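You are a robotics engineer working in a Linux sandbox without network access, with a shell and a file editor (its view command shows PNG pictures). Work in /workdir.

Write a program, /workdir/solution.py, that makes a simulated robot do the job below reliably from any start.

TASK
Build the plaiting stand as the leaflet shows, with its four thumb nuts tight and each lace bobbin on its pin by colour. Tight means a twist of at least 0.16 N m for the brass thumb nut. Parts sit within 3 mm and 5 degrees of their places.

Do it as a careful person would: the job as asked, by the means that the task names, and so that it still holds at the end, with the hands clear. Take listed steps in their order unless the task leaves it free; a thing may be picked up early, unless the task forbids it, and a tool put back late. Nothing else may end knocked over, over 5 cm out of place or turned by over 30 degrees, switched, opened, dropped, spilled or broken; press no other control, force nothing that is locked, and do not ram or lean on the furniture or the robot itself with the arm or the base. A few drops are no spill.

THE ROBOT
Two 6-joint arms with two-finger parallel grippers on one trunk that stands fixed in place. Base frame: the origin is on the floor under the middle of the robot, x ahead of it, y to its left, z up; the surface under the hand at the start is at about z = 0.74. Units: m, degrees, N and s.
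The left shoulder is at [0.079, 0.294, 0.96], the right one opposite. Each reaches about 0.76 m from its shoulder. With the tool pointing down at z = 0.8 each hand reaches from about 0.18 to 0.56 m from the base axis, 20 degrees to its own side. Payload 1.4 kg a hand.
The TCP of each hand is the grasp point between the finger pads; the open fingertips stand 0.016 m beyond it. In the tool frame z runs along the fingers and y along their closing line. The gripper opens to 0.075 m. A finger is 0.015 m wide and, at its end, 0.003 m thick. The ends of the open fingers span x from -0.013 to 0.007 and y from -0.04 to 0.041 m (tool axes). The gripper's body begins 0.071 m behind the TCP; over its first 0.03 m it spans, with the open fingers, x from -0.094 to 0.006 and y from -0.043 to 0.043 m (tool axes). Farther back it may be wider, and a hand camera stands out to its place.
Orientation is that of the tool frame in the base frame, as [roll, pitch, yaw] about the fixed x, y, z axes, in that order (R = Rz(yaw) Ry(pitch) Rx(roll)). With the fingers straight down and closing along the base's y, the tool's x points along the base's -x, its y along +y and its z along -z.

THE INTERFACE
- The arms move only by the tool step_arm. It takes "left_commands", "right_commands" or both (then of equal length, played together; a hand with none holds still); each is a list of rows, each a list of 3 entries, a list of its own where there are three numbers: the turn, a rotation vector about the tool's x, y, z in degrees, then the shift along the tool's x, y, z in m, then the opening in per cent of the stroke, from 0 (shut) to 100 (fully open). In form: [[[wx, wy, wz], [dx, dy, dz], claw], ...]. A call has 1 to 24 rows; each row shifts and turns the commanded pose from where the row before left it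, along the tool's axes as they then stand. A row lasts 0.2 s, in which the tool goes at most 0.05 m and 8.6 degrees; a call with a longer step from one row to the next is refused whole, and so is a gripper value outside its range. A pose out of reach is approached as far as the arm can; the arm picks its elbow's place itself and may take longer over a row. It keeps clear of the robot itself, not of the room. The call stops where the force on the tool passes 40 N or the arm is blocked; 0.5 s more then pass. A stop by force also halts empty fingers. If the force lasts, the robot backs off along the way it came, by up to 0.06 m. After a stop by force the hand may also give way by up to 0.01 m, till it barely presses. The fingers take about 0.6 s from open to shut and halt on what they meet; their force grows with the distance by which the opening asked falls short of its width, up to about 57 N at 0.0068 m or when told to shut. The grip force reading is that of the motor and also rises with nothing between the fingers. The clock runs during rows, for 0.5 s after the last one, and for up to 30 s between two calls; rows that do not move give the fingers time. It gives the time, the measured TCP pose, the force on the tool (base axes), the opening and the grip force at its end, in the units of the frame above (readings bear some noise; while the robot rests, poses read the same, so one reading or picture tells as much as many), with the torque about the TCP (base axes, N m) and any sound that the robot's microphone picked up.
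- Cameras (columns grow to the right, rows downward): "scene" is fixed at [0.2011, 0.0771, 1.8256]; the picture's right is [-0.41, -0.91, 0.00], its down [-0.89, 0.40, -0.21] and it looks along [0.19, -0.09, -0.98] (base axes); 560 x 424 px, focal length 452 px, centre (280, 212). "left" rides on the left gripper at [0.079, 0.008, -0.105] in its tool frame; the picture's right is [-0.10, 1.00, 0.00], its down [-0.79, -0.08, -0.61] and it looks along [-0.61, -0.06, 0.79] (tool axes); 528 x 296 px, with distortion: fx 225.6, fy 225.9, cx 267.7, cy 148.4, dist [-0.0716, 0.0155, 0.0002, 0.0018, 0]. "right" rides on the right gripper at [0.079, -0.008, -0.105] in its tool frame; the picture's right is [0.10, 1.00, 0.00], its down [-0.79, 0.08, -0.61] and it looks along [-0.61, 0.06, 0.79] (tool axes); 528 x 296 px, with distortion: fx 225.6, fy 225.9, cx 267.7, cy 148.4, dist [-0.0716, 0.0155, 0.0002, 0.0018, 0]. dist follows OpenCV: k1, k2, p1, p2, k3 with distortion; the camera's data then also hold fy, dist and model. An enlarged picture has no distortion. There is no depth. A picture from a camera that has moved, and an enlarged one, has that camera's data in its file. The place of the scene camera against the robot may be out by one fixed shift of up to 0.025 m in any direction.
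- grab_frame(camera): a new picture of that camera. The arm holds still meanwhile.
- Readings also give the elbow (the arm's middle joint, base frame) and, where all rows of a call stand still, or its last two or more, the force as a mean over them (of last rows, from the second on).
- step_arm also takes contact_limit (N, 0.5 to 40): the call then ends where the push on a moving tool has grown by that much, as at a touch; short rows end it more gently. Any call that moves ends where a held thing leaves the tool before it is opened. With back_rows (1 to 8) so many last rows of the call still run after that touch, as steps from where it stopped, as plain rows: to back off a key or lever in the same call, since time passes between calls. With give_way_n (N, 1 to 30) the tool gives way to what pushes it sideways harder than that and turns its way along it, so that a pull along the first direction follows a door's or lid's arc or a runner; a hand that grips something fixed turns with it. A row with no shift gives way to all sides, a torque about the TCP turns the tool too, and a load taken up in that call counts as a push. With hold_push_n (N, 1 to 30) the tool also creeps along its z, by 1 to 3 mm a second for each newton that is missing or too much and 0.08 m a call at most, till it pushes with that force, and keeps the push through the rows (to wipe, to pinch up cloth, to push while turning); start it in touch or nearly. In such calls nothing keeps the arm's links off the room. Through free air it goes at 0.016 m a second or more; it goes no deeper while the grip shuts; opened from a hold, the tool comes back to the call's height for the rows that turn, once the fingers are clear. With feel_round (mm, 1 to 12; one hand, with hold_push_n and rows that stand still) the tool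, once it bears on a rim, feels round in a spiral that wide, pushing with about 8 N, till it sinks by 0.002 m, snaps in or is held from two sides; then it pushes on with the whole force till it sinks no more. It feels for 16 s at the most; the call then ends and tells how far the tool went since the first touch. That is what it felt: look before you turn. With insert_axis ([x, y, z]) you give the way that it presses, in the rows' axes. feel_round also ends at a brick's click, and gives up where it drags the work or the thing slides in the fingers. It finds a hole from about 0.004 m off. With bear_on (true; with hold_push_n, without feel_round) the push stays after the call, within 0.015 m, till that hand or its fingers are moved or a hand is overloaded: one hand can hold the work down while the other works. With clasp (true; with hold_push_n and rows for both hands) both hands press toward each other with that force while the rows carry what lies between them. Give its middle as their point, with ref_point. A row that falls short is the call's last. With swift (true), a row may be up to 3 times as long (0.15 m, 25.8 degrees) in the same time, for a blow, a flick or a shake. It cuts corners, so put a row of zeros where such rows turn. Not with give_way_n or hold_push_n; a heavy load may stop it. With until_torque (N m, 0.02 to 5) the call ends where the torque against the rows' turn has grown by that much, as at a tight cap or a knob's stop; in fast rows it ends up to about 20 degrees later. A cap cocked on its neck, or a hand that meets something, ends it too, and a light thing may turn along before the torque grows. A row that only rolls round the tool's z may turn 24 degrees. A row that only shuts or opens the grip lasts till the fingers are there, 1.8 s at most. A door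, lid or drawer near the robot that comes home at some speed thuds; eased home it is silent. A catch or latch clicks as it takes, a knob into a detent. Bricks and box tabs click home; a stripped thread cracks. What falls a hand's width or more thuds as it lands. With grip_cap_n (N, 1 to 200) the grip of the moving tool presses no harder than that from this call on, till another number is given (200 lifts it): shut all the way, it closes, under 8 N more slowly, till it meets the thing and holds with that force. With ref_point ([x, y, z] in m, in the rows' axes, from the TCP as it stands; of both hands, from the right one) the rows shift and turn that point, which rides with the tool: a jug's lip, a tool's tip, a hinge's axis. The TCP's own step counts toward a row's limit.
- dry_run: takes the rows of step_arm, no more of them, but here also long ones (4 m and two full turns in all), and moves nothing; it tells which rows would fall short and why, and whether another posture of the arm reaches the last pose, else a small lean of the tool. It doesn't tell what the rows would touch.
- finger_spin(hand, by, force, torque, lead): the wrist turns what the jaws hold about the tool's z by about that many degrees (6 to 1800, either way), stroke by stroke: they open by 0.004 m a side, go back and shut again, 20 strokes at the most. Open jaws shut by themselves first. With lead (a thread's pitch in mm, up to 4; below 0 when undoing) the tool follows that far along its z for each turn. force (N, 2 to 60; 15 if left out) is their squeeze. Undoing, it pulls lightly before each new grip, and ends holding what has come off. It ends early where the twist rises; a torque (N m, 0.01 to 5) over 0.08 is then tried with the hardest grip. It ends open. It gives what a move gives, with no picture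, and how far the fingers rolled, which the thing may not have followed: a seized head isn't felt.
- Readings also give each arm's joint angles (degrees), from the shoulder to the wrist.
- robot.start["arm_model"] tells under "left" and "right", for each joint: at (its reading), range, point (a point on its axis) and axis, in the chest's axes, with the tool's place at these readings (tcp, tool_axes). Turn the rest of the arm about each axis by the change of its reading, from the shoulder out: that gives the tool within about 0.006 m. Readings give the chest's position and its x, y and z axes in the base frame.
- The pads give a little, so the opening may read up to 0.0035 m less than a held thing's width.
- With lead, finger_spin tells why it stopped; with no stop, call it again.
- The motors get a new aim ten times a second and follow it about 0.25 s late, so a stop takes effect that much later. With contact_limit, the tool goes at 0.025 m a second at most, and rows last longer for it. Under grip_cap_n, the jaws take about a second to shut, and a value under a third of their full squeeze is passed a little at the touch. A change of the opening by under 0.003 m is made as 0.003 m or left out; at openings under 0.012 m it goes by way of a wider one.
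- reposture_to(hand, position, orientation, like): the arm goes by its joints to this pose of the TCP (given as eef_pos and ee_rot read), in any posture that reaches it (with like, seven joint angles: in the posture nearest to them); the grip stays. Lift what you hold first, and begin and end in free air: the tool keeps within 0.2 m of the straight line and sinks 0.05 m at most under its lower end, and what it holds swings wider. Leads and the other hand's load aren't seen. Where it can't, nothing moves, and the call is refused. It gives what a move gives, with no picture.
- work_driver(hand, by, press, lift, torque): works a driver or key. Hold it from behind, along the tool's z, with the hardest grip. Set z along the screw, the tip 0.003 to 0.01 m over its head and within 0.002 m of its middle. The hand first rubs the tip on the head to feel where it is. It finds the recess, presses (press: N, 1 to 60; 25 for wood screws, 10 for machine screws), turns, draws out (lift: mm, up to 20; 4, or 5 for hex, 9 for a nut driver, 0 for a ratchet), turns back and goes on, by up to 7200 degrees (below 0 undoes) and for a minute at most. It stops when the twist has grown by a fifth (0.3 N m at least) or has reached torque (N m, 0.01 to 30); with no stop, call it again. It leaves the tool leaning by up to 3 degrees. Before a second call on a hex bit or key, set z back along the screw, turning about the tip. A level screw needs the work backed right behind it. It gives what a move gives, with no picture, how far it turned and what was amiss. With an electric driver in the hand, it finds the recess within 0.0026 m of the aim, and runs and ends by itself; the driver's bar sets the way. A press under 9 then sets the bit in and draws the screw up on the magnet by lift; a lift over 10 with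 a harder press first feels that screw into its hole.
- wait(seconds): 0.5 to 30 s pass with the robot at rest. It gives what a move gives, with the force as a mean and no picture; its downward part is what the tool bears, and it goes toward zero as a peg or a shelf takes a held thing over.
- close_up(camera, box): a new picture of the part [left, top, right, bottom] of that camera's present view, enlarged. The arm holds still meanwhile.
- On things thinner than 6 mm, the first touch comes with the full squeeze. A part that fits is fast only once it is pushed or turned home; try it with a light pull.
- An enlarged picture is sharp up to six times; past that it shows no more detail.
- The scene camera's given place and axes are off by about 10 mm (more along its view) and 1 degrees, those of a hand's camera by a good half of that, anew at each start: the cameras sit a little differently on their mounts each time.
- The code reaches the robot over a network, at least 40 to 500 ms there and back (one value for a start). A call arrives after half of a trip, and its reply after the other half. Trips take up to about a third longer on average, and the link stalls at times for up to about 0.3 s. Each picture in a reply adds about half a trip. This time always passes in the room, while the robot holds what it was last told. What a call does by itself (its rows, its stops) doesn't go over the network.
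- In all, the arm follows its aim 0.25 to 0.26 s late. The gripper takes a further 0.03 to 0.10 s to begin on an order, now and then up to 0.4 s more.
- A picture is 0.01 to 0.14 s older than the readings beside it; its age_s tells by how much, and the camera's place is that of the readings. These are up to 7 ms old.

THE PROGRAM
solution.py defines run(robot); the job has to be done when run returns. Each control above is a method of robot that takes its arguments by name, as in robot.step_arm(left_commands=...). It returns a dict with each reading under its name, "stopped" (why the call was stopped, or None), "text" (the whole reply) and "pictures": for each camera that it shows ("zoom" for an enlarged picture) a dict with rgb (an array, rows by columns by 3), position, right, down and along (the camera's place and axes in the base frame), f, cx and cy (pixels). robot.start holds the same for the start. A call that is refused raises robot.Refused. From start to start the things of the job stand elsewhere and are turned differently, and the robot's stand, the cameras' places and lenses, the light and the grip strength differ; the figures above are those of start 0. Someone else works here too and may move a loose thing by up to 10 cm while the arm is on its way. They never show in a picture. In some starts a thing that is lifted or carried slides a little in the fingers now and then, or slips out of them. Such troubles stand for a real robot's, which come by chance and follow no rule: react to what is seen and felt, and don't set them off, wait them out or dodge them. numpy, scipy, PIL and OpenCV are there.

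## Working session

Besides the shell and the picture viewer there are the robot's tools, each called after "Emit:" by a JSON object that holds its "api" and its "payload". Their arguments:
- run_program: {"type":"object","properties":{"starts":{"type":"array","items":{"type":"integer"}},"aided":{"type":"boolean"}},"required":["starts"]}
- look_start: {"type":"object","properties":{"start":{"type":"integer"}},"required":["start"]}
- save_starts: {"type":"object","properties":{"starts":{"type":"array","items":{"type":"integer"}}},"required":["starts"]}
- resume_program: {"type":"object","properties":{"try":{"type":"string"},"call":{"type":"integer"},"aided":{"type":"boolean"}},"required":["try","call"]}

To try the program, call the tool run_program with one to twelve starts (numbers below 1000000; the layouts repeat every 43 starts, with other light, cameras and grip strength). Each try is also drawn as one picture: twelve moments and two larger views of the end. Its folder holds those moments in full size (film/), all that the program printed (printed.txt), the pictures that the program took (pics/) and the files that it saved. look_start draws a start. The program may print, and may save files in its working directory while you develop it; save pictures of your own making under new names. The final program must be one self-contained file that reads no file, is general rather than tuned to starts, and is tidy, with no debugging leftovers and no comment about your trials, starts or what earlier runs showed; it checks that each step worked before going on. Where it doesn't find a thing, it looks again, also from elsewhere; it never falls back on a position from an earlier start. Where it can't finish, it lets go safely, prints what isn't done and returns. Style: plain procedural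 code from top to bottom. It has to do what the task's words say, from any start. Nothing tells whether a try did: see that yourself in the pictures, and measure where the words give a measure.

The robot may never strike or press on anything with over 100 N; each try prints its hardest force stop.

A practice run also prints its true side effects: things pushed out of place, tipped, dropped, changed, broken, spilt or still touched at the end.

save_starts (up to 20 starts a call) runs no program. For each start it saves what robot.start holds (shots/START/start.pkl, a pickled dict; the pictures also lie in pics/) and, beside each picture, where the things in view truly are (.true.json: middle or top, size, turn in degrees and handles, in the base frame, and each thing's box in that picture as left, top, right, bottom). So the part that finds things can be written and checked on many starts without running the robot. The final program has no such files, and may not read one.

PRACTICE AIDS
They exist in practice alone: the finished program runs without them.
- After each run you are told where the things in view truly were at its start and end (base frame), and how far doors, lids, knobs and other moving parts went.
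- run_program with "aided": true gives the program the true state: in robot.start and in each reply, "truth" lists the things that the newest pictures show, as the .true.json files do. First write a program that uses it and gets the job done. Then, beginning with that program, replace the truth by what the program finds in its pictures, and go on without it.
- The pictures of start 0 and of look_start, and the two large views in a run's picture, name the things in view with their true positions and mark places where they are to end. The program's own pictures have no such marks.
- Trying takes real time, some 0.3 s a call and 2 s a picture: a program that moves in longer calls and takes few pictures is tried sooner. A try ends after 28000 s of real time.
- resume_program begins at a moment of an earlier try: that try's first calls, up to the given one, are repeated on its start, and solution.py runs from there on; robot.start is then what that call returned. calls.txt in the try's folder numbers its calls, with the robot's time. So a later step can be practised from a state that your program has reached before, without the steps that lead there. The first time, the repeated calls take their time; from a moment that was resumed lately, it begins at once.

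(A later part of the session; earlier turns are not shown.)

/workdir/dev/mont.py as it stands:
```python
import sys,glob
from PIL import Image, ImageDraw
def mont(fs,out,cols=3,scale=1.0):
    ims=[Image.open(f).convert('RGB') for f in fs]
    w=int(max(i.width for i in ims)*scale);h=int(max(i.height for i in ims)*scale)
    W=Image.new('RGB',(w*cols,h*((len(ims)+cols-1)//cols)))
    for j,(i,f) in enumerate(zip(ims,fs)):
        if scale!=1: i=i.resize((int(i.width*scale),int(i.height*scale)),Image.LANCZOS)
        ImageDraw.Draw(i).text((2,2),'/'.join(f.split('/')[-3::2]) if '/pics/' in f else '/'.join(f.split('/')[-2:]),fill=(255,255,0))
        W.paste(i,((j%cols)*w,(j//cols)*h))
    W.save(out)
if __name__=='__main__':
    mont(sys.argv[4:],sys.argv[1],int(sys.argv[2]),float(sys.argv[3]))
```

```bash
cd /workdir/src; cat f_find.py g_grip.py
```

```text
# ---------------------------------------------------------------- finding the parts

TINTS = {"black": (55, 53, 54), "teal": (50, 130, 140), "red": (135, 53, 51), "orange": (200, 116, 66)}
OVERVIEW = [(-60, -150), (-230, -150), (-230, 40), (-70, 40), (-230, 230), (-230, 420), (-60, 420), (-60, 590), (-230, 590)]


def new_part(k, T, tint=None):
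    """face is the direction of the side that has to come up, where the sides look alike and one has proved wrong."""
    return Record(kind=k, T=T, tint=tint, seat=None, tight=False, face=None)


def of_kind(name):
    return [p for p in S.parts if p.kind.name == name]


def loose(name):
    return [p for p in of_kind(name) if p.seat is None]


def missing(k):
    return k.count - len(of_kind(k.name))


def is_upside_down(part):
    return part.face is not None and part.face[2] < -0.7


def forget(part):
    S.parts = [p for p in S.parts if p is not part]


def floor_under(p):
    """The height of the table, the board, the foot or the seated top, whichever bears a thing at p."""
    x, y, _ = act(inv(S.rack), p) / MM
    u, v, w = act(inv(S.foot), p) / MM
    if np.hypot(u, v) < 85 and w > 100 and any(top.seat for top in of_kind("top")):
        return TOP_Z
    if max(abs(u), abs(v)) < 75:
        return FOOT_Z
    return BOARD_Z if abs(x + 130) < 174 and abs(y - 226) < 369 else TABLE_Z


def rest_height(k, R):
    return k.half * abs(R[2, 2]) + k.radius * np.hypot(R[0, 2], R[1, 2])


def attitudes(k, upset):
    """The ways in which a part may lie: upright, or else every other way."""
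    if k.name == "leg":
        return [rz(yaw) @ ry(90) for yaw in range(0, 360, 8)] * upset
    if not upset:
        return [np.eye(3)]
    if k.name == "top":
        return [rz(yaw) @ ry(12) for yaw in range(0, 360, 90)]
    tilted = [rz(yaw) @ ry(slope) for yaw in range(0, 360, 45) for slope in (22, 45)]
    lying = [rz(yaw) @ ry(90) for yaw in range(0, 180 if k.flips else 360, 15)]
    return tilted + lying + [ry(180)] * (not k.flips)


def on_ray(pic, p, z):
    eye = pic.eye[:3, 3]
    return eye + (p - eye) * (z - eye[2]) / (p[2] - eye[2])


def candidates(shape, pic, poses, reach):
    """Scores and places for a shape in the picture, within reach of each of the poses; the best come first."""
    found = []
    for T in poses:
        cells = grid(reach + 0.035, 0.07) + T[:3, 3]
        for cell in cells[inside(pic, pixels(pic, cells), -40)]:
            shifts = grid(0.036, 1.5 * length(cell - pic.eye[:3, 3]) / pic.f + 0.5 * MM)
            scores = scan(shape, pose(T[:3, :3], cell), pic, shifts, 1.6, (), 5)
            found += [(score, pose(T[:3, :3], cell + d)) for score, d in peaks(scores, shifts, 3, 0.015) if score > 0.25]
    return sorted(found, key=lambda f: -f[0])


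def stands_out(k, T, pic):
    """The share of a part's image that has a colour unlike all that lies round it."""
    uv = pixels(pic, part_balls(k, T)[:, :3])
    middle, rim = uv.mean(0), uv[ConvexHull(uv, qhull_options="QJ").vertices]
    d = np.log(sample(pic.img, middle + 0.7 * (uv[::3] - middle)) + 8)[:, None] - np.log(sample(pic.img, middle + 1.3 * (rim - middle)) + 8)
    unlike = np.linalg.norm(d - 0.65 * d.mean(2, keepdims=True), axis=2) > 0.2
    return float(np.mean(unlike.mean(1) ** 4))


def is_new(k, T, pic, cover):
    """Whether a part may lie at T, in plain view and clear of what is known."""
    p, core = T[:3, 3], lambda other: min(other.radius, other.half)
    return (inside(pic, pixels(pic, p), 10) and act(inv(S.rack), p)[0] < 0.09
            and all(length(p - q.T[:3, 3]) > core(k) + core(q.kind) - 2 * MM for q in S.parts)
            and abs(p[2] - rest_height(k, T) - floor_under(p)) < 0.025 and unhidden(pic, p[None] + 2 * MM * UP, cover)[0])


def tint_of(k, T, pic, others):
    """The colour of a part's upper face, or of its side where it lies."""
    a = np.arange(0, 360, 15) * DEG
    face = np.column_stack([0.6 * k.radius * np.cos(a), 0.6 * k.radius * np.sin(a), k.half * np.sign(T[2, 2]) + 0 * a])
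    side = np.outer(np.cos(a), 0.6 * k.half * UP)
    return colour(pic, act(T, face if abs(T[2, 2]) > 0.6 else side), others)


def hue_gap(tint, name):
    return length(np.diff(np.log(tint / TINTS[name])))


def colour_fits(k, tint):
    if tint is None:
        return False
    if k.name == "guide":
        return tint.min() > 120 and tint.max() < 1.4 * tint.min()
    if k.name == "bobbin":
        return hue_gap(tint, "black") > 0.4 or tint.max() < 100
    return tint[0] > 1.2 * tint[2] or tint.min() > 200


def measure(k, T, pic, others, reach=0.0):
    """Fits a loose part near the pose T; where that agrees with the picture, its height is taken from what bears it."""
    doubt = [12, 12, 4, 1.5, 1.5, 10] if reach and lean(T) < 3 else [12, 12, 12, 10, 10, 10]
    if reach:
        T, share = locate(k.shape, T, [pic], doubt, reach, others)
    else:
        T, share = fit(k.shape, T, [pic], doubt, (10, 7, 5, 3, 2, 2), others)
    if k.flips and T[2, 2] < 0:
        T = T @ pose(ry(180))
    for R, slope in [(rz(heading(T[:3, 0])), 0.3)] * bool(lean(T) < 20) + [(T[:3, :3], 3)]:
        levels = [floor_under(T[:3, 3] + d) + rest_height(k, R) + z for d in grid(0.016, 0.016) for z in (0, k.raised)]
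        level = min(levels, key=lambda z: abs(z - T[2, 3]))
        if abs(level - T[2, 3]) < 0.04 * length(T[:3, 3] - pic.eye[:3, 3]):
            rested = pose(R, on_ray(pic, T[:3, 3], level))
            rested, rested_share = fit(k.shape, rested, [pic], [10, 10, 0.8, slope, slope, 5], (5, 3, 2, 2), others)
            if rested_share > share - 0.16 or rested[:3, 2] @ T[:3, 2] > np.cos(6 * DEG):
                return rested, max(share, rested_share)
    return T, share


def likely_places(k, pic, upset):
    """The few places in a wide picture that look most like a part of the kind."""
    below = on_ray(pic, act(pic.eye, [*(np.array(pic.img.shape[1::-1]) / 2 - pic.c) / pic.f, 1]), BOARD_Z - 4 * MM)
    areas = [(below + 1.3 * k.raised * UP, 0.25)]
    areas += [(np.r_[S.foot[:2, 3], z], 0.07) for z in (FOOT_Z, TOP_Z) if S.dropped is not None and k.name != "top"]
    cover, rated, kept = things() + pic.hands, [], []
    for centre, reach in areas:
        poses = [pose(R, centre + rest_height(k, R) * UP) for R in attitudes(k, upset)]
        for score, T in candidates(DISC if k.name == "top" else k.shape, pic, poses, reach)[:600]:
            rated.append((score * (0.2 + stands_out(k, T, pic)), T))
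    for rating, T in sorted(rated, key=lambda r: -r[0])[:100]:
        if len(kept) < missing(k) + 1 and rating > 0.25 and all(length(T[:3, 3] - p) > 0.015 for p in kept):
            if is_new(k, T, pic, cover) and colour_fits(k, tint_of(k, T, pic, cover)):
                log("   likely", k.name, round(rating, 2), (T[:3, 3] / MM).round(), round(lean(T)))  #DBG
                kept.append(T[:3, 3])
    return kept


def close_width(k):
    return 0.07 + max(2.2 * k.radius, 3.4 * k.half)


def examine(k, p, pic, cover):
    """The pose in which a part near the point p fits an enlarged picture best, and how well."""
    spins = [rz(a) for a in range(0, 90, 3)] if k.name == "top" else [np.eye(3)]
    shifts, tried = grid(0.008 + 0.1 * k.radius, 3 * length(p - pic.eye[:3, 3]) / pic.f), []
    for R, spin in itertools.product(attitudes(k, False) + attitudes(k, True), spins):
        T = pose(R @ spin, on_ray(pic, p, floor_under(p) + rest_height(k, R) + k.raised))
        scores = scan(k.shape, T, pic, shifts, 3.5, cover + pic.hands, 10)
        tried.append((scores.max() + 0.1 * (lean(T) < 1), shift(*shifts[scores.argmax()]) @ T))
    fits = [measure(k, T, pic, cover) for _, T in sorted(tried, key=lambda t: -t[0])[:6]]
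    ray = (p - pic.eye[:3, 3]) / length(p - pic.eye[:3, 3])
    fits = [(T, share * (k.half > k.radius or abs(T[:3, 2] @ ray) > 0.25)) for T, share in fits]    # seen on edge, a disc is like any edge
    T, share = max(fits, key=lambda f: f[1] + 0.08 * (lean(f[0]) < 3))
    return T, share - 0.4 * max(0, 0.85 - share_shown(k.shape, T, pic, cover)) - max(0, 0.4 - stands_out(k, T, pic))


def discover(k, hand, wide, upset, least):
    """Takes note of the parts of a kind that the hand's camera sees and that are not known yet."""
    for p in likely_places(k, wide, upset):
        if missing(k):
            pic, cover = snap(hand, p, close_width(k)), things()
            T, share = examine(k, p, pic, cover)
            tint = tint_of(k, T, pic, cover)
            log("   seen", k.name, round(share, 2), round(share_shown(k.shape, T, pic, cover), 2), round(stands_out(k, T, pic), 2), (T[:3, 3] / MM).round(), round(lean(T)), None if tint is None else tint.round(), missing(k), is_new(k, T, pic, cover), colour_fits(k, tint))  #DBG
            show("seen_" + k.name, [pic], [(k.shape, T)], cover)  #DBG
            if share > least and is_new(k, T, pic, cover) and colour_fits(k, tint):
                S.parts.append(new_part(k, T, tint))


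def find_rack():
    guess = np.r_[S.foot[:2, 3] + [0.085, -0.23], BOARD_Z]
    for aside, slant in ((0, 15), (30, 25), (-30, 25), (0, 35)):
        if not (hand := try_to_see(guess + 0.04 * UP, 0.3, aside=aside, slant=slant)):
            continue
        pic = snap(hand, guess + 0.05 * UP, 0.45)
        places = candidates(FULL_RACK, pic, [pose(rz(yaw), guess) for yaw in range(-6, 7, 3)], 0.07)[:8]
        fits = [fit(FULL_RACK, T, [pic], [10, 10, 3, 0.4, 0.4, 3]) for _, T in places]
        T, share = max(fits + [(None, 0)], key=lambda f: f[1])
        log("rack", share)  #DBG
        if share > 0.6:
            show("rack", [pic], [(FULL_RACK, T)])  #DBG
            S.rack = pose(rz(heading(T[:3, 0])), [*T[:2, 3], BOARD_Z])
            S.parts += [new_part(KINDS["leg"], S.rack @ shift(0, y * MM, 0.069)) for y in RACK_YS]
            return
    raise Trouble("the rack with the legs is not to be found")


def search(kinds, near=None, rounds=3):
    """Looks for the missing parts of the kinds: round the point near, then all over the board."""
    board = [act(S.rack, np.array([x, y, 0]) * MM) for x, y in OVERVIEW]
    tours = [([near], 0, 0, 0.66), ([near], 50, 20, 0.62), ([near], -50, 20, 0.58)] * (near is not None)
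    tours += [(board, 0, 0, 0.66), (board[::-1], 40, 15, 0.62), (board, -40, 15, 0.55)][:rounds]
    for (places, aside, slant, least), upset in itertools.product(tours, (False, True)):
        for p in places:
            if not any(missing(k) for k in kinds):
                return
            if hand := try_to_see(p, 0.3, aside=aside, slant=slant):
                wide = snap(hand, p, 0.42)
                for k in filter(missing, kinds):
                    discover(k, hand, wide, upset, least)
                show("search", [wide], [(p.kind.shape, p.T) for p in S.parts])  #DBG


def survey():
    find_rack()
    S.keep_off = [(WALL + box(400, 600, 0, 50, -100, 226), S.rack)]
    search(list(KINDS.values()), rounds=2)
    S.keep_off = [(WALL + BOARD + PEGS, S.rack)]


# ---------------------------------------------------------------- planning a grip

MARGIN = 5 * MM    # between an open finger and the part
HANDY = 45         # the cost of a move beyond which the part is better put down on the way


def grip_pose(k, tilt, height, side=1):
    """The tool's pose in the frame of a part that it holds with the fingers tilted."""
    R = tool_pose(np.zeros(3), 0, tilt)[:3, :3]
    corner, other_corner = R @ TIP, R @ (TIP - [13 * MM, 0, 0])
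    behind = np.interp(tilt, [-30, 0, 90], [6, 7.5, -7.5]) * MM
    return pose(R, [-behind - corner[0], side * k.aside, height - min(corner[2], other_corner[2])])


def turns(k, T):
    """The poses in which a part looks the same as at T."""
    return [T @ pose(rz(a)) for a in range(0, 360, 90 if k.square else 15)]


def like(k, T, model):
    """Of the poses in which a part looks the same as at T, the one nearest to model."""
    if k.flips and T[:3, 2] @ model[:3, 2] < 0:
        T = T @ pose(ry(180))
    spin = heading(model[:3, 0] @ T[:3, :3])
    return T @ pose(rz(90 * round(spin / 90) if k.square else spin))


def grips_for(k, start):
    """The cost, width and tool pose of each grip on a part; one that lies may also be held by its ends."""
    slope = 5 * round(lean(start) / 5)
    tilts = range(30, 136, 5) if is_lying(start) else range(-50 - slope, 81 + slope, 5)
    grips = [(abs(tilt - 10) / 3 + 4 * i, k.width, grip_pose(k, tilt, height, side))
             for tilt in tilts for i, height in enumerate(k.grips) for side in ((1, -1) if k.aside else (1,))]
    if is_lying(start) and k.flips:
        grips += [(40 + abs(tilt - 10) / 3 + 4 * i, 2 * k.half, pose(rx(90) @ ry(-90)) @ grip_pose(k, tilt, height))
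                  for tilt in range(-20, 41, 10) for i, height in enumerate((-4 * MM, 4.5 * MM))]
    return sorted(grips, key=lambda g: g[0])


def strain(hand, T, rise):
    """How awkward the tool pose T and the rise above it are for the arm; poses that have failed count as awkward."""
    left = slack(hand, T)
    if left.min() < 4 or (left := np.minimum(left, slack(hand, shift(z=rise) @ T))).min() < 4:
        return np.inf
    q, misses = joints(hand, T), [gap(T, X) for X in S.failed if length(T[:3, 3] - X[:3, 3]) < 0.03]
    return (max(0, 14 - left.min()) + max(0, 30 - left[2]) / 3 + max(0, q[0] - 62) + abs(q[4] - 90) / 6 + abs(q[5]) / 20
            + 20 * max(0, T[2, 2] + 0.6) + sum(np.interp(length(d[3:]) / DEG, [20, 45], [14, 0]) for d in misses))


def easiest(hand, part, poses, grip, world, opening, rise):
    """Of the poses of a part, the one at which the hand can best hold and see it, and its cost."""
    best = np.inf, None
    for cost, P in sorted(((strain(hand, P @ grip, rise), P) for P in poses), key=lambda o: o[0]):
        if cost < best[0] and room_around(hand, P @ grip, world, opening) > 0.4 * MM:
            free = min(room_around(hand, shift(z=z) @ P @ grip, world, opening) for z in (5 * MM, 0.02))
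            if free > 2.5 * MM:
                lifted = shift(z=0.012) @ P
                seen = unhidden(Record(eye=lifted @ grip @ ARM[hand].mount), part_balls(part.kind, lifted)[::5, :3], things(part))
                cost += 5 * max(0, 6.5 - free / MM) + 20 * (1 - seen.mean())
                if cost < best[0] and P[2, 3] < TOP_Z - 0.02:
                    cost += 10 * any(room_around(hand, shift(z=z) @ P @ grip, world, opening) < 4 * MM for z in (0.07, 0.11))
                best = min(best, (cost, P), key=lambda b: b[0])
    return best


def plan_move(part, start, goal_sets, rise, limit=np.inf):
    """The best hand and grip to take a part from the pose start to one of the poses of the first set that allows it."""
    k, world, takes = part.kind, solids(part), {}
    starts = turns(k, start)
    if k.flips and is_lying(start):
        starts = [P for P in starts + turns(k, start @ pose(ry(180))) if part.face is None or P[:3, 2] @ part.face > 0]
    for goals in filter(None, goal_sets):
        best = None
        for n, ((cost, width, grip), hand) in enumerate(itertools.product(grips_for(k, start), SIDE)):
            bound, opening = best.cost if best else limit, min(width + 2 * MARGIN, STROKE)
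            if cost >= bound or width != k.width and not is_lying(goals[0]):
                continue
            if n not in takes:
                takes[n] = easiest(hand, part, starts, grip, world, opening, 0.045)
            here, P = takes[n]
            if cost + here < bound:
                there, Q = easiest(hand, part, goals, grip, world, opening, rise)
                if cost + here + there < bound:
                    best = Record(cost=cost + here + there, part=part, hand=hand, grip=grip, start=P, goal=Q,
                                  width=width, opening=opening)
        if best:
            log("plan", k.name, best.hand, "tilt", round(np.arctan2(best.grip[0, 2], -best.grip[2, 2]) / DEG), "cost", round(best.cost, 1), "yaws", round(heading(best.start[:3, 0])), round(heading(best.goal[:3, 0])), "lean", round(lean(best.start)), round(lean(best.goal)), "width", best.width)  #DBG
            return best
    return None


# ---------------------------------------------------------------- picking up

def check_neighbours(part, pic):
    """Follows the loose parts that the picture should show, and forgets those that are gone."""
    for other in [p for p in S.parts if p.seat is None and p is not part and p.kind.radius < 0.05 and not p.kind.square]:
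        cover, rim = things(other), part_balls(other.kind, other.T)[:, :3]
        if inside(pic, pixels(pic, rim), 8).all() and unhidden(pic, rim + 2 * MM * UP, cover + pic.hands).mean() > 0.9:
            T, share = measure(other.kind, other.T, pic, cover, 0.008)
            if share < 0.4:
                log("   gone:", other.kind.name, other.T[:3, 3], share)  #DBG
                forget(other)
            elif share > 0.6 and length(T[:3, 3] - other.T[:3, 3]) > 3 * MM:
                other.T = T


def inspect(plan):
    """Measures the part from just above its grip. Returns whether the plan still holds."""
    part, k, hand = plan.part, plan.part.kind, plan.hand
    take_turn(hand)
    S.failed.append(plan.start @ plan.grip)
    travel(hand, shift(z=0.04) @ plan.start @ plan.grip, plan.opening)
    count, wide = len(S.parts), snap(hand, plan.start[:3, 3], 0.3)
    close = snap(hand, plan.start[:3, 3], close_width(k))
    T, share = measure(k, plan.start, close, things(part), 0.012)
    T = like(k, T, plan.start)
    log("inspect", k.name, round(share, 2), (gap(T, plan.start) / np.repeat([MM, DEG], 3)).round(1))  #DBG
    show("inspect_" + k.name, [wide, close], [(k.shape, T)], things(part))  #DBG
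    if share < (0.62 if k.name == "top" else 0.45):
        forget(part)
    else:
        S.failed.pop()
        tint = tint_of(k, T, close, things(part))
        part.T, part.tint = T, part.tint if tint is None else tint
    check_neighbours(part, wide)
    moved = gap(T, plan.start)
    plan.start = T
    if len(S.parts) < count:
        search([k for k in KINDS.values() if missing(k)], part.T[:3, 3], rounds=0)
        return False
    roomy = room(hand, T @ plan.grip) > 2 and room_around(hand, T @ plan.grip, solids(part), plan.opening) > 0
    return length(moved[:3]) < (0.015 if roomy else 4 * MM) and length(moved[3:]) < (10 if roomy else 4) * DEG


def squared(k, hold, grip):
    """The part's pose in the tool as the closed jaws centre and align it."""
    planned = inv(grip)
    d = gap(hold, planned)
    return nudge(planned, d * [1, 0, 1, 0, 1, 0])


def take(plan):
    """Grips the part and lifts it clear."""
    k, hand, arm = plan.part.kind, plan.hand, ARM[plan.hand]
    goal = plan.start @ plan.grip
    S.failed.append(goal)
    if glide(hand, shift(z=0.012) @ goal, 0.012) or settle(hand, shift(z=0.012) @ goal, 2 * MM, 3 * MM) > 4 * MM or glide(hand, goal, 0.004):
        raise Trouble(f"the way to the {k.name} is blocked")
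    settle(hand, goal, 1.2 * MM, 1.0 * MM, 3)
    before = tool(hand)
    log("   at grip", (gap(before, goal) / np.repeat([MM, DEG], 3)).round(1))  #DBG
    if before[2, 3] - goal[2, 3] > 5 * MM:
        raise Trouble(f"the fingers do not get round the {k.name}")
    stand_still(hand, 1, 0.0)
    log("   closed", arm.gap, S.reply[hand + "_grip_force"], (gap(tool(hand), before) / np.repeat([MM, DEG], 3)).round(1))  #DBG
    if abs(arm.gap + 1.5 * MM - plan.width) > 3.5 * MM:
        stand_still(hand, 1, plan.opening)
        raise Trouble(f"the {k.name} is not between the fingers")
    S.failed.pop()
    arm.part, arm.plan, arm.held = plan.part, plan, arm.gap
    arm.hold = squared(k, inv(tool(hand)) @ plan.start, plan.grip)
    glide(hand, shift(z=0.03) @ tool(hand), 0.006)
```

```bash
cd /workdir/src; cat c_shapes.py dbg.py; cat /workdir/dev/brief.py /workdir/dev/t25.py
```

```text
# ---------------------------------------------------------------- the gripper

TIP = np.array([7, 0, 16]) * MM    # midway between the fingertips' corners
FINGER = [(16, -6, 2.6), (-12, -32, 7.6), (-35, -60, 17.3), (-56, -94, 28), (-70, -94, 28)]   # z, far x, thickness


def gripper_blocks(opening):
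    """Fingers and body, each as 2 x 2 x 2 corners in the tool frame, in mm."""
    blocks = [[[[(x, side * (opening / MM / 2 + y), z) for x in (7, far)] for y in (0, thick)]
               for z, far, thick in FINGER[i:i + 2]] for i in range(len(FINGER) - 1) for side in (1, -1)]
    return np.array(blocks + [[[[(x, y, z) for x in (7, -94)] for y in (-48, 48)] for z in (-66, -101)]])


@functools.lru_cache(None)
def gripper(opening):
    return sum((hull(block.reshape(8, 3)) for block in gripper_blocks(opening)), rod(32, -200, -101, -44))


@functools.lru_cache(None)
def gripper_balls(opening):
    """Balls (x, y, z, radius) that cover the hand and its camera."""
    balls = [(-44, 0, z, 34) for z in (-110, -135, -160, -185)] + [(x, 0, -118, 9) for x in (5, 20, 35, 50, 65)]
    balls += [(86, y, -114, 19) for y in (-8, 8)]
    for block in gripper_blocks(opening):
        step = 4 if block[0, 0, 0, 2] > 0 else 10
        counts = [int(np.abs(np.diff(block, axis=k)).max() / step) + 2 for k in range(3)]
        a, b, c = (np.linspace([1, 0], [0, 1], n) for n in counts)
        lattice = np.einsum("ai,bj,ck,ijkd->abcd", a, b, c, block)
        skin = np.ones(counts, bool)
        skin[1:-1, 1:-1, 1:-1] = False
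        balls += [(*p, 0) for p in lattice[skin]]
    return np.array(balls) * MM


def fingertips(opening):
    shape = []
    for side in (1, -1):
        corners = [(7, 12.0, -22), (7, 7.6, -11.6), (7, 2.6, 16), (7, 0.43, 16), (-6.2, 0.43, 16), (-20.1, 0.43, 0)]
        corners = [(x, side * (opening / MM / 2 + y), z) for x, y, z in corners]
        for a, b in zip(corners, corners[1:]):
            shape += edge(a, b, 1.0 if a[2] != b[2] else 4.0)
    return shape


# ---------------------------------------------------------------- the parts

TABLE_Z, BOARD_Z, FOOT_Z, TOP_Z = 0.740, 0.754, 0.7847, 0.8987
CORNERS = [(34, 34), (-34, 34), (-34, -34), (34, -34)]
PINS = [(72 * np.cos(a * DEG), 72 * np.sin(a * DEG)) for a in np.arange(22.5, 360, 45)]
PIN_COLOURS = ["teal", "orange", "orange", "red", "red", "black", "black", "teal"]   # the label is at -x


def pin(r, tip, z0, z1, x=0, y=0, w=1.0):
    return rod(r, z0, z1 - 1.5, x, y, w=0.3 * w) + rod(tip, z0, z1, x, y, w=0) + ring(tip, z1, x, y, w=2 * w)


def leg(z=0.0, x=0, y=0):
    """A leg whose lower shoulder is at the height z."""
    shape = (box(9, 9, z, z + 100, x, y) + frame(8.9, 8.9, z + 100, x, y) + frame(9, 9, z, x, y)
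             + pin(2.95, 2.05, z + 100, z + 124, x, y) + box(6, 6, z - 12.5, z, x, y))
    for a, b in itertools.product((8.9, -8.9), repeat=2):
        shape += edge((x + a, y + b, z), (x + a, y + b, z + 100), w=0.4)
    return shape


def tenon(z):
    return sum((edge((a, b, z), (a, b, z - 12.5)) for a, b in itertools.product((6, -6), repeat=2)), frame(6, 6, z - 12.5, w=0.5))


def bobbin():
    shape = rod(12.5, -14, 14, w=0.5) + rod(12.4, -17, 17, w=0)
    shape += ring(12.54, 17, w=0.4) + ring(13, 14.3) + ring(12.4, -14.2) + ring(13, -16.8, w=0.5)
    for end in (1, -1):
        shape += rod(12.8, *sorted((14.3 * end, 16.3 * end)), w=0)
        shape += ring(10.5, 17 * end) + ring(4.6, 17 * end) + ring(3.65, 17 * end, w=0.3)
    return shape


def washer(r, bevel, hole, half):
    shape = rod(r, bevel - half, half - bevel, w=0.6) + rod(r - bevel, -half, half, w=0)
    for end in (1, -1):
        shape += ring(r, (half - bevel) * end, w=0.3) + ring(r - bevel, half * end) + ring(hole, half * end, w=1.5)
    return shape


BARE_FOOT = (frame(74.9, 74.9, 0, w=0.5) + box(75, 75, -30, 0) + pin(4, 2.84, 0, 30.2)
             + sum((frame(6.32, 6.32, 0, x, y) for x, y in CORNERS), []))
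FOOT = BARE_FOOT + frame(8.1, 34.7, 0, -62.5)
RACK_YS = (78, 26, -26, -78)
RACK = frame(16, 102.5, 14) + frame(16, 102.5, 0, w=0.4) + box(16, 102.5, 0, 14)
FULL_RACK = sum((leg(14, 0, y) for y in RACK_YS), RACK)
TABLE = box(900, 900, 0, TABLE_Z / MM)
BOARD = box(168, 363, -14, 0, -130, 226)
PEGS = sum((rod(5, 0, 4, -194, y, w=0) for y in (360, 413, 465, 517)), rod(6, 0, 4, -235, 107, w=0) + rod(6, 0, 4, -235, 184, w=0))
WALL = box(900, 50, 0, 900, 0, -490)
SLAB = box(125, 460, 845, 895, 42)    # the robot's own front
WEIGHT = washer(19, 0.55, 4.82, 6)
NUT = washer(10.5, 0.85, 3.9, 6)
BOBBIN = bobbin()
DISC = ring(83.1, 7, w=0.3) + ring(85.1, 5, w=0.3) + rod(85.1, -5, 5, w=0) + rod(83.1, -7, 7, w=0) + ring(26.15, 7)
TOP = sum([ring(3.6, 7, x, y, w=2) for x, y in CORNERS] + [pin(3, 2, 7, 25, x, y) for x, y in PINS], DISC)
GUIDE = (ring(28, 10.5, w=0.4) + ring(29, 9.5, w=0.8) + ring(12, 10.2) + rod(29, 2.5, 9.5) + rod(28, 2.5, 10.5, w=0)
         + ring(29, 2.5, w=0.4) + rod(25.5, -8.5, 2.5, w=0.6) + ring(25.5, -8.5, w=0.3) + ring(12, -10.2)
         + rod(23.5, -10.5, 2.5, w=0))


def kind(name, count, shape, radius, half, width, grips, aside=0, raised=0, square=False, flips=False):
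    """Sizes in mm. width is what the jaws hold, grips are heights of the fingertips over the middle,
    and raised is how high over the board the part is laid out."""
    return Record(name=name, count=count, shape=shape, radius=radius * MM, half=half * MM, width=width * MM,
                  grips=np.array(grips) * MM, aside=aside * MM, raised=raised * MM, square=square, flips=flips)


KINDS = {k.name: k for k in (
    kind("top", 1, TOP, 85, 7, 59.5, [-4], aside=54.8, raised=14, square=True),
    kind("leg", 4, leg(-55), 9, 69, 18, [0, 14, 28], square=True),
    kind("guide", 1, GUIDE, 29, 10.5, 58, [3.3]),
    kind("weight", 2, WEIGHT, 19, 6, 38, [-4.3, -1], flips=True),
    kind("bobbin", 8, BOBBIN, 12.9, 17, 25.5, [-5, 3], flips=True),
    kind("nut", 4, NUT, 10.5, 6, 21, [-4.3, -1], flips=True))}
import os, pickle, time  #DBG
np.set_printoptions(precision=4, suppress=True, linewidth=200)  #DBG
SHOWN = [0]  #DBG
def log(*a):  #DBG
    with open("log.txt", "a") as f: print(*a, file=f)  #DBG
def overlay(pic, items, others=(), scale=1):  #DBG
    im = cv2.resize(np.clip(pic.img, 0, 255).astype(np.uint8), None, fx=scale, fy=scale, interpolation=cv2.INTER_CUBIC)  #DBG
    for k, (m, T) in enumerate(items):  #DBG
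        rest = [it for j, it in enumerate(items) if j != k]  #DBG
        for u, v in visible(m, T, pic, 5, rest + list(others) + pic.hands)[1]:  #DBG
            cv2.circle(im, (int(((u + .5) * scale - .5) * 16), int(((v + .5) * scale - .5) * 16)), 8, [(0, 255, 255), (255, 0, 255), (0, 255, 0)][k % 3], -1, cv2.LINE_AA, 4)  #DBG
    return im  #DBG
def show(tag, pics, items, others=()):  #DBG
    os.makedirs("dbg", exist_ok=True); SHOWN[0] += 1  #DBG
    cv2.imwrite(f"dbg/{SHOWN[0]:03d}_{tag}.jpg", np.hstack([overlay(p, items, others) for p in pics])[..., ::-1], [cv2.IMWRITE_JPEG_QUALITY, 90])  #DBG
    pickle.dump(dict(pics=[{**vars(p), "img": p.img.astype(np.uint8), "fields": {}} for p in pics], items=items, others=list(others)), open(f"dbg/{SHOWN[0]:03d}_{tag}.pkl", "wb"))  #DBG
    log(f"   [{SHOWN[0]:03d}_{tag} t={S.reply['time_s']}]")  #DBG
T_START = time.time(); WALL_CAP = 7800  #DBG
def overtime(): return time.time() - T_START > WALL_CAP  #DBG
class Counted:  #DBG
    def __init__(self, robot, n=0): self.robot, self.n, self.start, self.Refused = robot, n, robot.start, robot.Refused  #DBG
    def __getattr__(self, name):  #DBG
        def call(**k):  #DBG
            self.n += 1; return getattr(self.robot, name)(**k)  #DBG
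        return call  #DBG
def checkpoint(name):  #DBG
    os.makedirs("ck", exist_ok=True); note(S.robot.wait(seconds=0.5))  #DBG
    keep = {k: v for k, v in vars(S).items() if k not in ("robot", "pics")}  #DBG
    pickle.dump((keep, ARM), open(f"ck/{S.robot.n}_{name}.pkl", "wb")); log(f"== checkpoint {name}: call {S.robot.n} t={S.reply['time_s']} wall={time.strftime('%H:%M:%S')} cpu={time.process_time():.0f}")  #DBG
def restore(robot):  #DBG
    if "arm_model" in robot.start and robot.start["time_s"] == 0: return False  #DBG
    import glob  #DBG
    for f in sorted(glob.glob("/workdir/runs/*/ck/*.pkl"), key=os.path.getmtime, reverse=True):  #DBG
        keep, arms = pickle.load(open(f, "rb"))  #DBG
        if abs(keep["reply"]["time_s"] - robot.start["time_s"]) < 0.35 and np.allclose([keep["reply"][h + "_eef_pos"] for h in SIDE], [robot.start[h + "_eef_pos"] for h in SIDE], atol=4e-3):  #DBG
            vars(S).update(keep); ARM.update(arms); S.robot = Counted(robot, int(os.path.basename(f).split("_")[0])); S.dropped = None if S.dropped is False else S.dropped; S.failed = getattr(S, "failed", []); S.keep_off = [(WALL + BOARD + PEGS, S.rack)]  #DBG
            for p in S.parts:  #DBG
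                p.kind = KINDS[p.kind.name]; p.tight = getattr(p, "tight", False)  #DBG
                if p.seat: p.seat = next(s for s in SEATS if s.kind is p.kind and np.allclose(s.p, p.seat.p))  #DBG
            note(robot.start); log("restored", f, [np.subtract(keep["reply"][h + "_eef_pos"], robot.start[h + "_eef_pos"]) / MM for h in SIDE]); return True  #DBG
    raise RuntimeError("no checkpoint for this moment")  #DBG
def resume():  #DBG
    for hand, arm in ARM.items():  #DBG
        if arm.part and holds(hand):  #DBG
            try: set_down(arm.plan, open_seats()[0])  #DBG
            except Trouble as t: log("TROUBLE", t)  #DBG
    free_hands()  #DBG
    try: build(); print("The stand is built.")  #DBG
    except Trouble as t: print("Stopped:", t)  #DBG
    withdraw()  #DBG
import sys,re
run=sys.argv[1]; a=sys.argv[2] if len(sys.argv)>2 else 'checkpoint survey'; b=sys.argv[3] if len(sys.argv)>3 else 'NEVER'
on=False; out=[]; num=lambda s:[float(x) for x in re.findall(r'-?\d+\.?\d*',s)]
f=lambda v:','.join('%.0f'%x if abs(x)>=10 else '%.1f'%x for x in v)
last_plan=''
for l in open(f'/workdir/runs/{run}/log.txt'):
    l=l.rstrip()
    if not on: on=bool(re.search(a,l)); continue
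    if re.search(b,l): break
    t=l.strip(); v=num(t)
    if t.startswith('attempt'): out.append(f'a({f(v[1:4])})')
    elif t.startswith('plan'): last_plan=' '.join(t.split()[2:5:2])
    elif t.startswith('inspect'): out.append(f'{t.split()[1]}[{last_plan}] i{v[0]}({f(v[1:4])})')
    elif t.startswith('at grip'): out.append(f'g{v[2]}')
    elif t.startswith('closed'): out.append(f'c{v[0]*1000:.1f}')
    elif t.startswith('sink'): out.append(f's{v[2]}')
    elif t.startswith('hold') and (v[0]<.55 or max(map(abs,v[2:8]))>1.2): out.append(f'HOLD{v[0]}({f(v[2:8])})')
    elif t.startswith('stand') and (v[1]<.5 or max(map(abs,v[3:9]))>4): out.append(f'STAND{v[1]}/{v[2]}({f(v[3:9])})')
    elif t.startswith('in place'): out.append(f'P{v[0]}({f(v[2:5])})')
    elif t.startswith('stroke '): out.append('.')
    elif t.startswith('step'): out.append(f'{v[1]}')
    elif t.startswith('strokes'): out.append(t)
    elif t.startswith('== check'):
        if 'hover' in t: out.append('|H%d'%v[0])
        else: out.append('=%s@%d/%ds\n'%(t.split()[2][:-1],v[0],v[1]))
    elif t.startswith(('TROUBLE','stop','gone','seek')): out.append(t[:60].upper())
print(' '.join(out))
from shapefit import *
import glob,time,sol
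sol.log=print
np.set_printoptions(precision=3,suppress=True,linewidth=220)
def load(f):
    keep,arms=pickle.load(open(glob.glob('/workdir/runs/'+f+'*.pkl')[0],'rb')); vars(S).update(keep); ARM.update(arms)
    for a in ARM.values(): a.fixing=getattr(a,'fixing',np.eye(4))
    for p in S.parts:
        p.kind=KINDS[p.kind.name]; p.sided=getattr(p,'sided',False)
        if p.seat: p.seat=min((s for s in SEATS if s.kind is p.kind),key=lambda s:length(s.p-p.seat.p))
if __name__=='__main__':
    load('036_start13/ck/620_'); seat=[s for s in SEATS if s.kind.name=='guide'][0]
    plan,_=choose(seat); h=plan.hand; goal=shift(z=.04)@plan.start@plan.grip; world=solids()
    print(plan.start[:3,3],tool(h)[:3,3],goal[:3,3],joints(h,goal),room_around(h,goal,world,STROKE))
    for z in np.arange(0,.3,.03):
        B=within_reach(h,shift(z=z)@goal); print(round(z,2),None if B is None else (B[:3,3],round(room_around(h,B,world,STROKE),4)))
    load('036_start4/ck/572_'); p=loose('nut')[0]; print(p.T)
    for h in SIDE: print(h,length(p.T[:2,3]-ARM[h].base[:2]),bearing(h,p.T[:3,3]))
```

```bash
cd /workdir/dev; python3 brief.py 041_start44 'set_top' | cut -c1-900; grep -n "" /workdir/runs/041_start44/log.txt | sed -n '/set_nut/,$p' | head -120 | cut -c1-200; ls /workdir/runs/041_start44/ /workdir/runs/041_start44/film
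```

```text
nut[left 25] i0.83(-0.3,1.0,0.1) g0.1 c19.0 |H286 a(1.9,0.5,-3.8) STAND0.44/0.56(-0.2,0.5,-0.3,-0.0,-0.0,-0.0) a(1.1,-0.7,-4.6) P0.8(0.1,0.3,-0.2) =placed_nut@297/570s
 strokes left 30 35 -85 . . . . . . . . . . . . . . . . . . STOP: LEFT STOPPED IN ROW 6 (LEFT HAND): THE TORQUE GREW BY  . 0.21 0.24 0.22 0.25 0.36 P0.68(0.0,-0.5,0.5) =set_nut@358/795s
 nut[left 20] i0.79(0.5,0.2,0.0) g0.4 c18.4 HOLD0.59(0.5,-0.0,1.3,0.0,-1.9,-0.0) |H373 a(1.6,-0.4,-4.1) P0.24(0.0,0.0,0.3) P0.27(-0.0,0.0,-0.2) P0.29(0.0,-0.0,0.8) P0.25(0.0,-0.0,0.0) TROUBLE THE NUT IS NOT ON ITS SEAT =trouble@387/853s
 nut[left 20] i0.81(-0.1,0.4,0.1) g0.3 c19.7 |H580 a(1.2,1.0,-2.1) a(1.6,-0.5,-2.0) STAND0.48/0.64(0.0,0.1,-0.0,0.0,0.0,-0.0) a(1.4,-0.0,-1.8) a(1.3,-1.1,-2.0) STAND0.47/0.64(-0.1,0.1,-0.0,-0.0,-0.0,-0.0) a(0.1,-0.3,-1.4) a(-1.0,0.7,-1.5) a(-0.3,-0.1,-3.8) P0.67(-0.0,-0.1,0.6) =placed_nut@606/1319s
 strokes left 25 42 -78 . . . . . . . . . . . . . . . . . . STOP: LEFT STOPPED IN ROW 5 (LEFT HAND): THE TORQUE GREW BY  . 0.1 0.13 0.18 0.28 0.32 P0.6(0.1,-0.4,-0.1) =set_nut@662/1535s
 nut[left 35] i0.79(-1.1,1.1,0.1) g-0.2 c19.3 |H674 a(1.1,-1.2,-5.2) P0.78(-0.2,-0.4,0.5) =placed_nut@682/1576s
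 strokes left 15 32 -88 . . . . . . . . . . . . . . . . . STOP: LEFT STOPPED IN ROW 16 (LEFT HAND): THE TORQUE GREW BY . 0.09 0.16 0.13 0.1 0.11 0.07 0.12 STOP: LEFT STOPPED IN ROW 4 (LEFT HAND): THE TORQUE GREW BY  . 0.19 0.23 0.28 0.28 0.27 0.39 P0.7(0.0,-0.4,-0.4) =set_nut@749/1808s
 TROUBLE A NUT IS NOT TO BE FOUND =trouble@921/2112s
 TROUBLE A NUT IS NOT TO BE FOUND =trouble@1091/2433s
 TROUBLE A NUT IS NOT TO BE FOUND =trouble@1265/2801s

407:== checkpoint set_nut: call 358 t=795.5 wall=12:59:25 cpu=104
408:plan nut left tilt 35 cost 9.6 yaws -15 -15 lean 0 0 width 0.021
409:plan nut left tilt 20 cost 4.8 yaws 0 -15 lean 0 0 width 0.021
410:plan nut left tilt 20 cost 4.3 yaws 15 -15 lean 0 0 width 0.021
411:inspect nut 0.79 [ 0.5  0.2  0.  -0.   0.  -0. ]
412:   [118_inspect_nut t=804.5]
413:      settle [ 1.4  0.6  1.  -0.   0.1 -0.2]
414:      settle [ 1.4  0.1  1.   0.1 -0.2 -0.3]
415:   at grip [ 0.8  0.8  0.4  0.  -0.1 -0.1]
416:   closed 0.0184 57.6 [ 0.5 -4.5 -0.2 -1.2 -0.1 -0. ]
417:   stand 3.0 0.67 0.65 [ 1.19 -0.31  1.23  0.02  0.01 -0.11]
418:   [119_stand t=827.1]
419:   hold 0.59 0.67 [ 0.48 -0.02  1.3   0.01 -1.93 -0.01]
420:   [120_hold t=827.1]
421:== checkpoint hover_nut: call 373 t=829.9 wall=13:00:41 cpu=111
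422:   attempt 0 [ 1.6 -0.4 -4.1] offset [0. 0. 0.] drift [ 0.2 -0.2 -6.6  0.2  1.1 -0.3] [3.5, -0.8, 2.8] 833.3
423:   stand 1.0 0.55 0.64 [ 0.23  0.23 -0.04 -0.    0.   -0.06]
424:   [121_stand t=833.3]
425:   hold 0.62 0.66 [ 0.05  0.02 -0.1   0.01 -0.13 -0.  ]
426:   [122_hold t=833.3]
427:      seen [ 1.3 -0.6 -4. ]
428:      thread 1.1 0.9
429:   stand 2.0 0.59 0.7 [ 0.43 -0.98 -0.59  0.01  0.01 -0.1 ]
430:   [123_stand t=839.9]
431:   in place? nut 0.24 0.99 [ 0.   0.   0.3 -0.  -0.  -0. ]
432:   [124_placed t=839.9]
433:   stand 3.0 0.64 0.68 [ 0.17  0.29 -0.01 -0.03 -0.   -0.06]
434:   [125_stand t=842.4]
435:   in place? nut 0.27 0.99 [-0.   0.  -0.2  0.   0.  -0. ]
436:   [126_placed t=842.4]
437:   stand 3.0 0.57 0.61 [-1.41  0.83  0.18  0.04 -0.08 -0.13]
438:   [127_stand t=846.2]
439:   in place? nut 0.29 0.99 [ 0.  -0.   0.8  0.  -0.   0. ]
440:   [128_placed t=846.2]
441:   stand 3.0 0.57 0.93 [ 1.86  0.47 -0.18 -0.02  0.13  0.36]
442:   [129_stand t=851.6]
443:   in place? nut 0.25 0.99 [ 0. -0.  0.  0.  0. -0.]
444:   [130_placed t=851.6]
445:TROUBLE the nut is not on its seat
446:== checkpoint trouble: call 387 t=853.6 wall=13:01:26 cpu=114
447:   [131_search t=866.6]
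448:   likely nut 0.26 [442. -89. 756.] 0
449:   seen nut 0.34 0.66 0.6 [440. -85. 760.] 0 [42. 15. 14.] 1 False True
450:   [132_seen_nut t=869.9]
451:   [133_search t=869.9]
452:   [134_search t=874.3]
453:   likely nut 0.3 [433.  90. 791.] 0
454:   likely nut 0.26 [433. 141. 791.] 0
455:   seen nut 0.34 1.0 0.36 [428.  92. 794.] 24 [217. 200. 179.] 1 False True
456:   [135_seen_nut t=883.2]
457:   seen nut 0.28 0.97 0.63 [430. 139. 791.] 0 [255. 256. 254.] 1 True True
458:   [136_seen_nut t=883.2]
459:   [137_search t=883.2]
460:   likely nut 0.28 [482. 297. 756.] 0
461:   likely nut 0.26 [435.  92. 791.] 0
462:   seen nut 0.24 0.99 0.54 [472. 296. 760.] 0 [96. 68. 59.] 1 True True
463:   [138_seen_nut t=889.4]
464:   seen nut 0.38 0.9 0.59 [433.  94. 791.] 0 [179. 165. 144.] 1 True True
465:   [139_seen_nut t=889.4]
466:   [140_search t=889.4]
467:   likely nut 0.38 [478. 295. 756.] 0
468:   seen nut 0.23 1.0 0.59 [477. 296. 760.] 0 [135.  98.  61.] 1 True True
469:   [141_seen_nut t=895.2]
470:   [142_search t=895.2]
471:   likely nut 0.44 [588. 656. 756.] 0
472:   likely nut 0.38 [576. 633. 756.] 0
473:   seen nut 0.3 0.99 0.92 [600. 659. 746.] 0 [204. 139.  37.] 1 True True
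474:   [143_seen_nut t=899.3]
475:   seen nut 0.37 0.99 0.86 [588. 645. 750.] 26 [64. 40. 10.] 1 True True
476:   [144_seen_nut t=899.3]
477:   [145_search t=899.3]
478:   likely nut 0.28 [485. 387. 756.] 0
479:   seen nut 0.22 0.99 0.64 [473. 386. 760.] 0 [92. 78. 76.] 1 True True
480:   [146_seen_nut t=904.9]
481:   [147_search t=904.9]
482:   likely nut 0.83 [ 434. -206.  760.] 90
483:   likely nut 0.56 [ 571. -104.  762.] 45
484:   seen nut 0.33 0.4 0.91 [ 429. -197.  760.] 0 None 1 False False
485:   [148_seen_nut t=912.5]
486:   seen nut 0.04 0.19 0.19 [ 581. -101.  760.] 0 None 1 False False
487:   [149_seen_nut t=912.5]
488:   [150_search t=912.5]
489:   likely nut 0.65 [441.  28. 762.] 45
490:   seen nut 0.24 0.76 0.66 [437.  36. 760.] 0 [21. 14. 10.] 1 True True
491:   [151_seen_nut t=921.8]
492:   [152_search t=921.8]
493:   likely nut 1.06 [ 571. -180.  762.] 45
494:   likely nut 1.06 [570. -97. 762.] 45
495:   seen nut -0.01 0.25 0.28 [ 580. -172.  760.] 0 None 1 False False
496:   [153_seen_nut t=930.0]
497:   seen nut 0.12 0.22 0.46 [580. -90. 760.] 0 None 1 False False
498:   [154_seen_nut t=930.0]
499:   [155_search t=930.0]
500:   likely nut 0.65 [433. 113. 796.] 45
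501:   likely nut 0.5 [539. 181. 795.] 90
502:   seen nut 0.21 0.97 0.24 [438. 111. 795.] 87 [219. 205. 183.] 1 True False
503:   [156_seen_nut t=944.5]
504:   seen nut -0.07 0.34 0.22 [534. 177. 796.] 45 None 1 True False
505:   [157_seen_nut t=944.5]
506:   [158_search t=944.5]
507:   likely nut 1.06 [492. 299. 760.] 90
508:   likely nut 1.03 [432. 138. 796.] 45
509:   seen nut 0.37 1.0 0.68 [479. 294. 765.] 85 [256. 236. 169.] 1 True True
510:   [159_seen_nut t=954.6]
511:   seen nut 0.38 0.93 0.56 [439. 139. 796.] 85 [180. 161. 143.] 1 True True
512:   [160_seen_nut t=954.6]
513:   [161_search t=954.6]
514:   likely nut 1.01 [487. 297. 760.] 90
515:   likely nut 0.99 [546. 296. 760.] 90
516:   seen nut 0.25 1.0 0.69 [478. 299. 766.] 46 [129.  96.  65.] 1 True True
517:   [162_seen_nut t=963.5]
518:   seen nut 0.15 1.0 0.42 [539. 297. 760.] 0 [235. 191. 128.] 1 True True
519:   [163_seen_nut t=963.5]
520:   [164_search t=963.5]
521:   likely nut 0.94 [485. 390. 760.] 90
522:   likely nut 0.91 [503. 390. 760.] 90
523:   seen nut 0.23 1.0 0.63 [476. 391. 760.] 0 [166. 127.  91.] 1 True True
524:   [165_seen_nut t=972.7]
525:   seen nut 0.19 1.0 0.42 [506. 387. 760.] 0 [217. 160. 101.] 1 True True
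526:   [166_seen_nut t=972.7]
/workdir/runs/041_start44/:
calls.txt
ck
dbg
film
film.png
log.txt
pics
printed.txt
solution.py

/workdir/runs/041_start44/film:
00_0s.png
01_56s.png
02_139s.png
03_226s.png
04_447s.png
05_695s.png
06_964s.png
07_1196s.png
08_1643s.png
09_2021s.png
10_2625s.png
11_2804s.png
```

```bash
cat /tmp/mont.py; python3 /tmp/mont.py 041_start44 118 120 122 124 126 128 130 131
```

```text
import sys,glob
from PIL import Image, ImageDraw
run=sys.argv[1]; ims=[]
for n in sys.argv[2:]:
    f=glob.glob(f'/workdir/runs/{run}/dbg/{int(n):03d}_*.jpg')[0]; im=Image.open(f)
    for k in range(im.width//528):
        c=im.crop((528*k,0,528*k+528,296)); ImageDraw.Draw(c).text((4,4),f.split('/')[-1],fill=(255,255,0)); ims.append(c)
cols=2 if len(ims)<7 else 3
w=Image.new('RGB',(528*cols,296*((len(ims)+cols-1)//cols)))
for i,im in enumerate(ims): w.paste(im,(528*(i%cols),296*(i//cols)))
w.save('/tmp/v.png')
```

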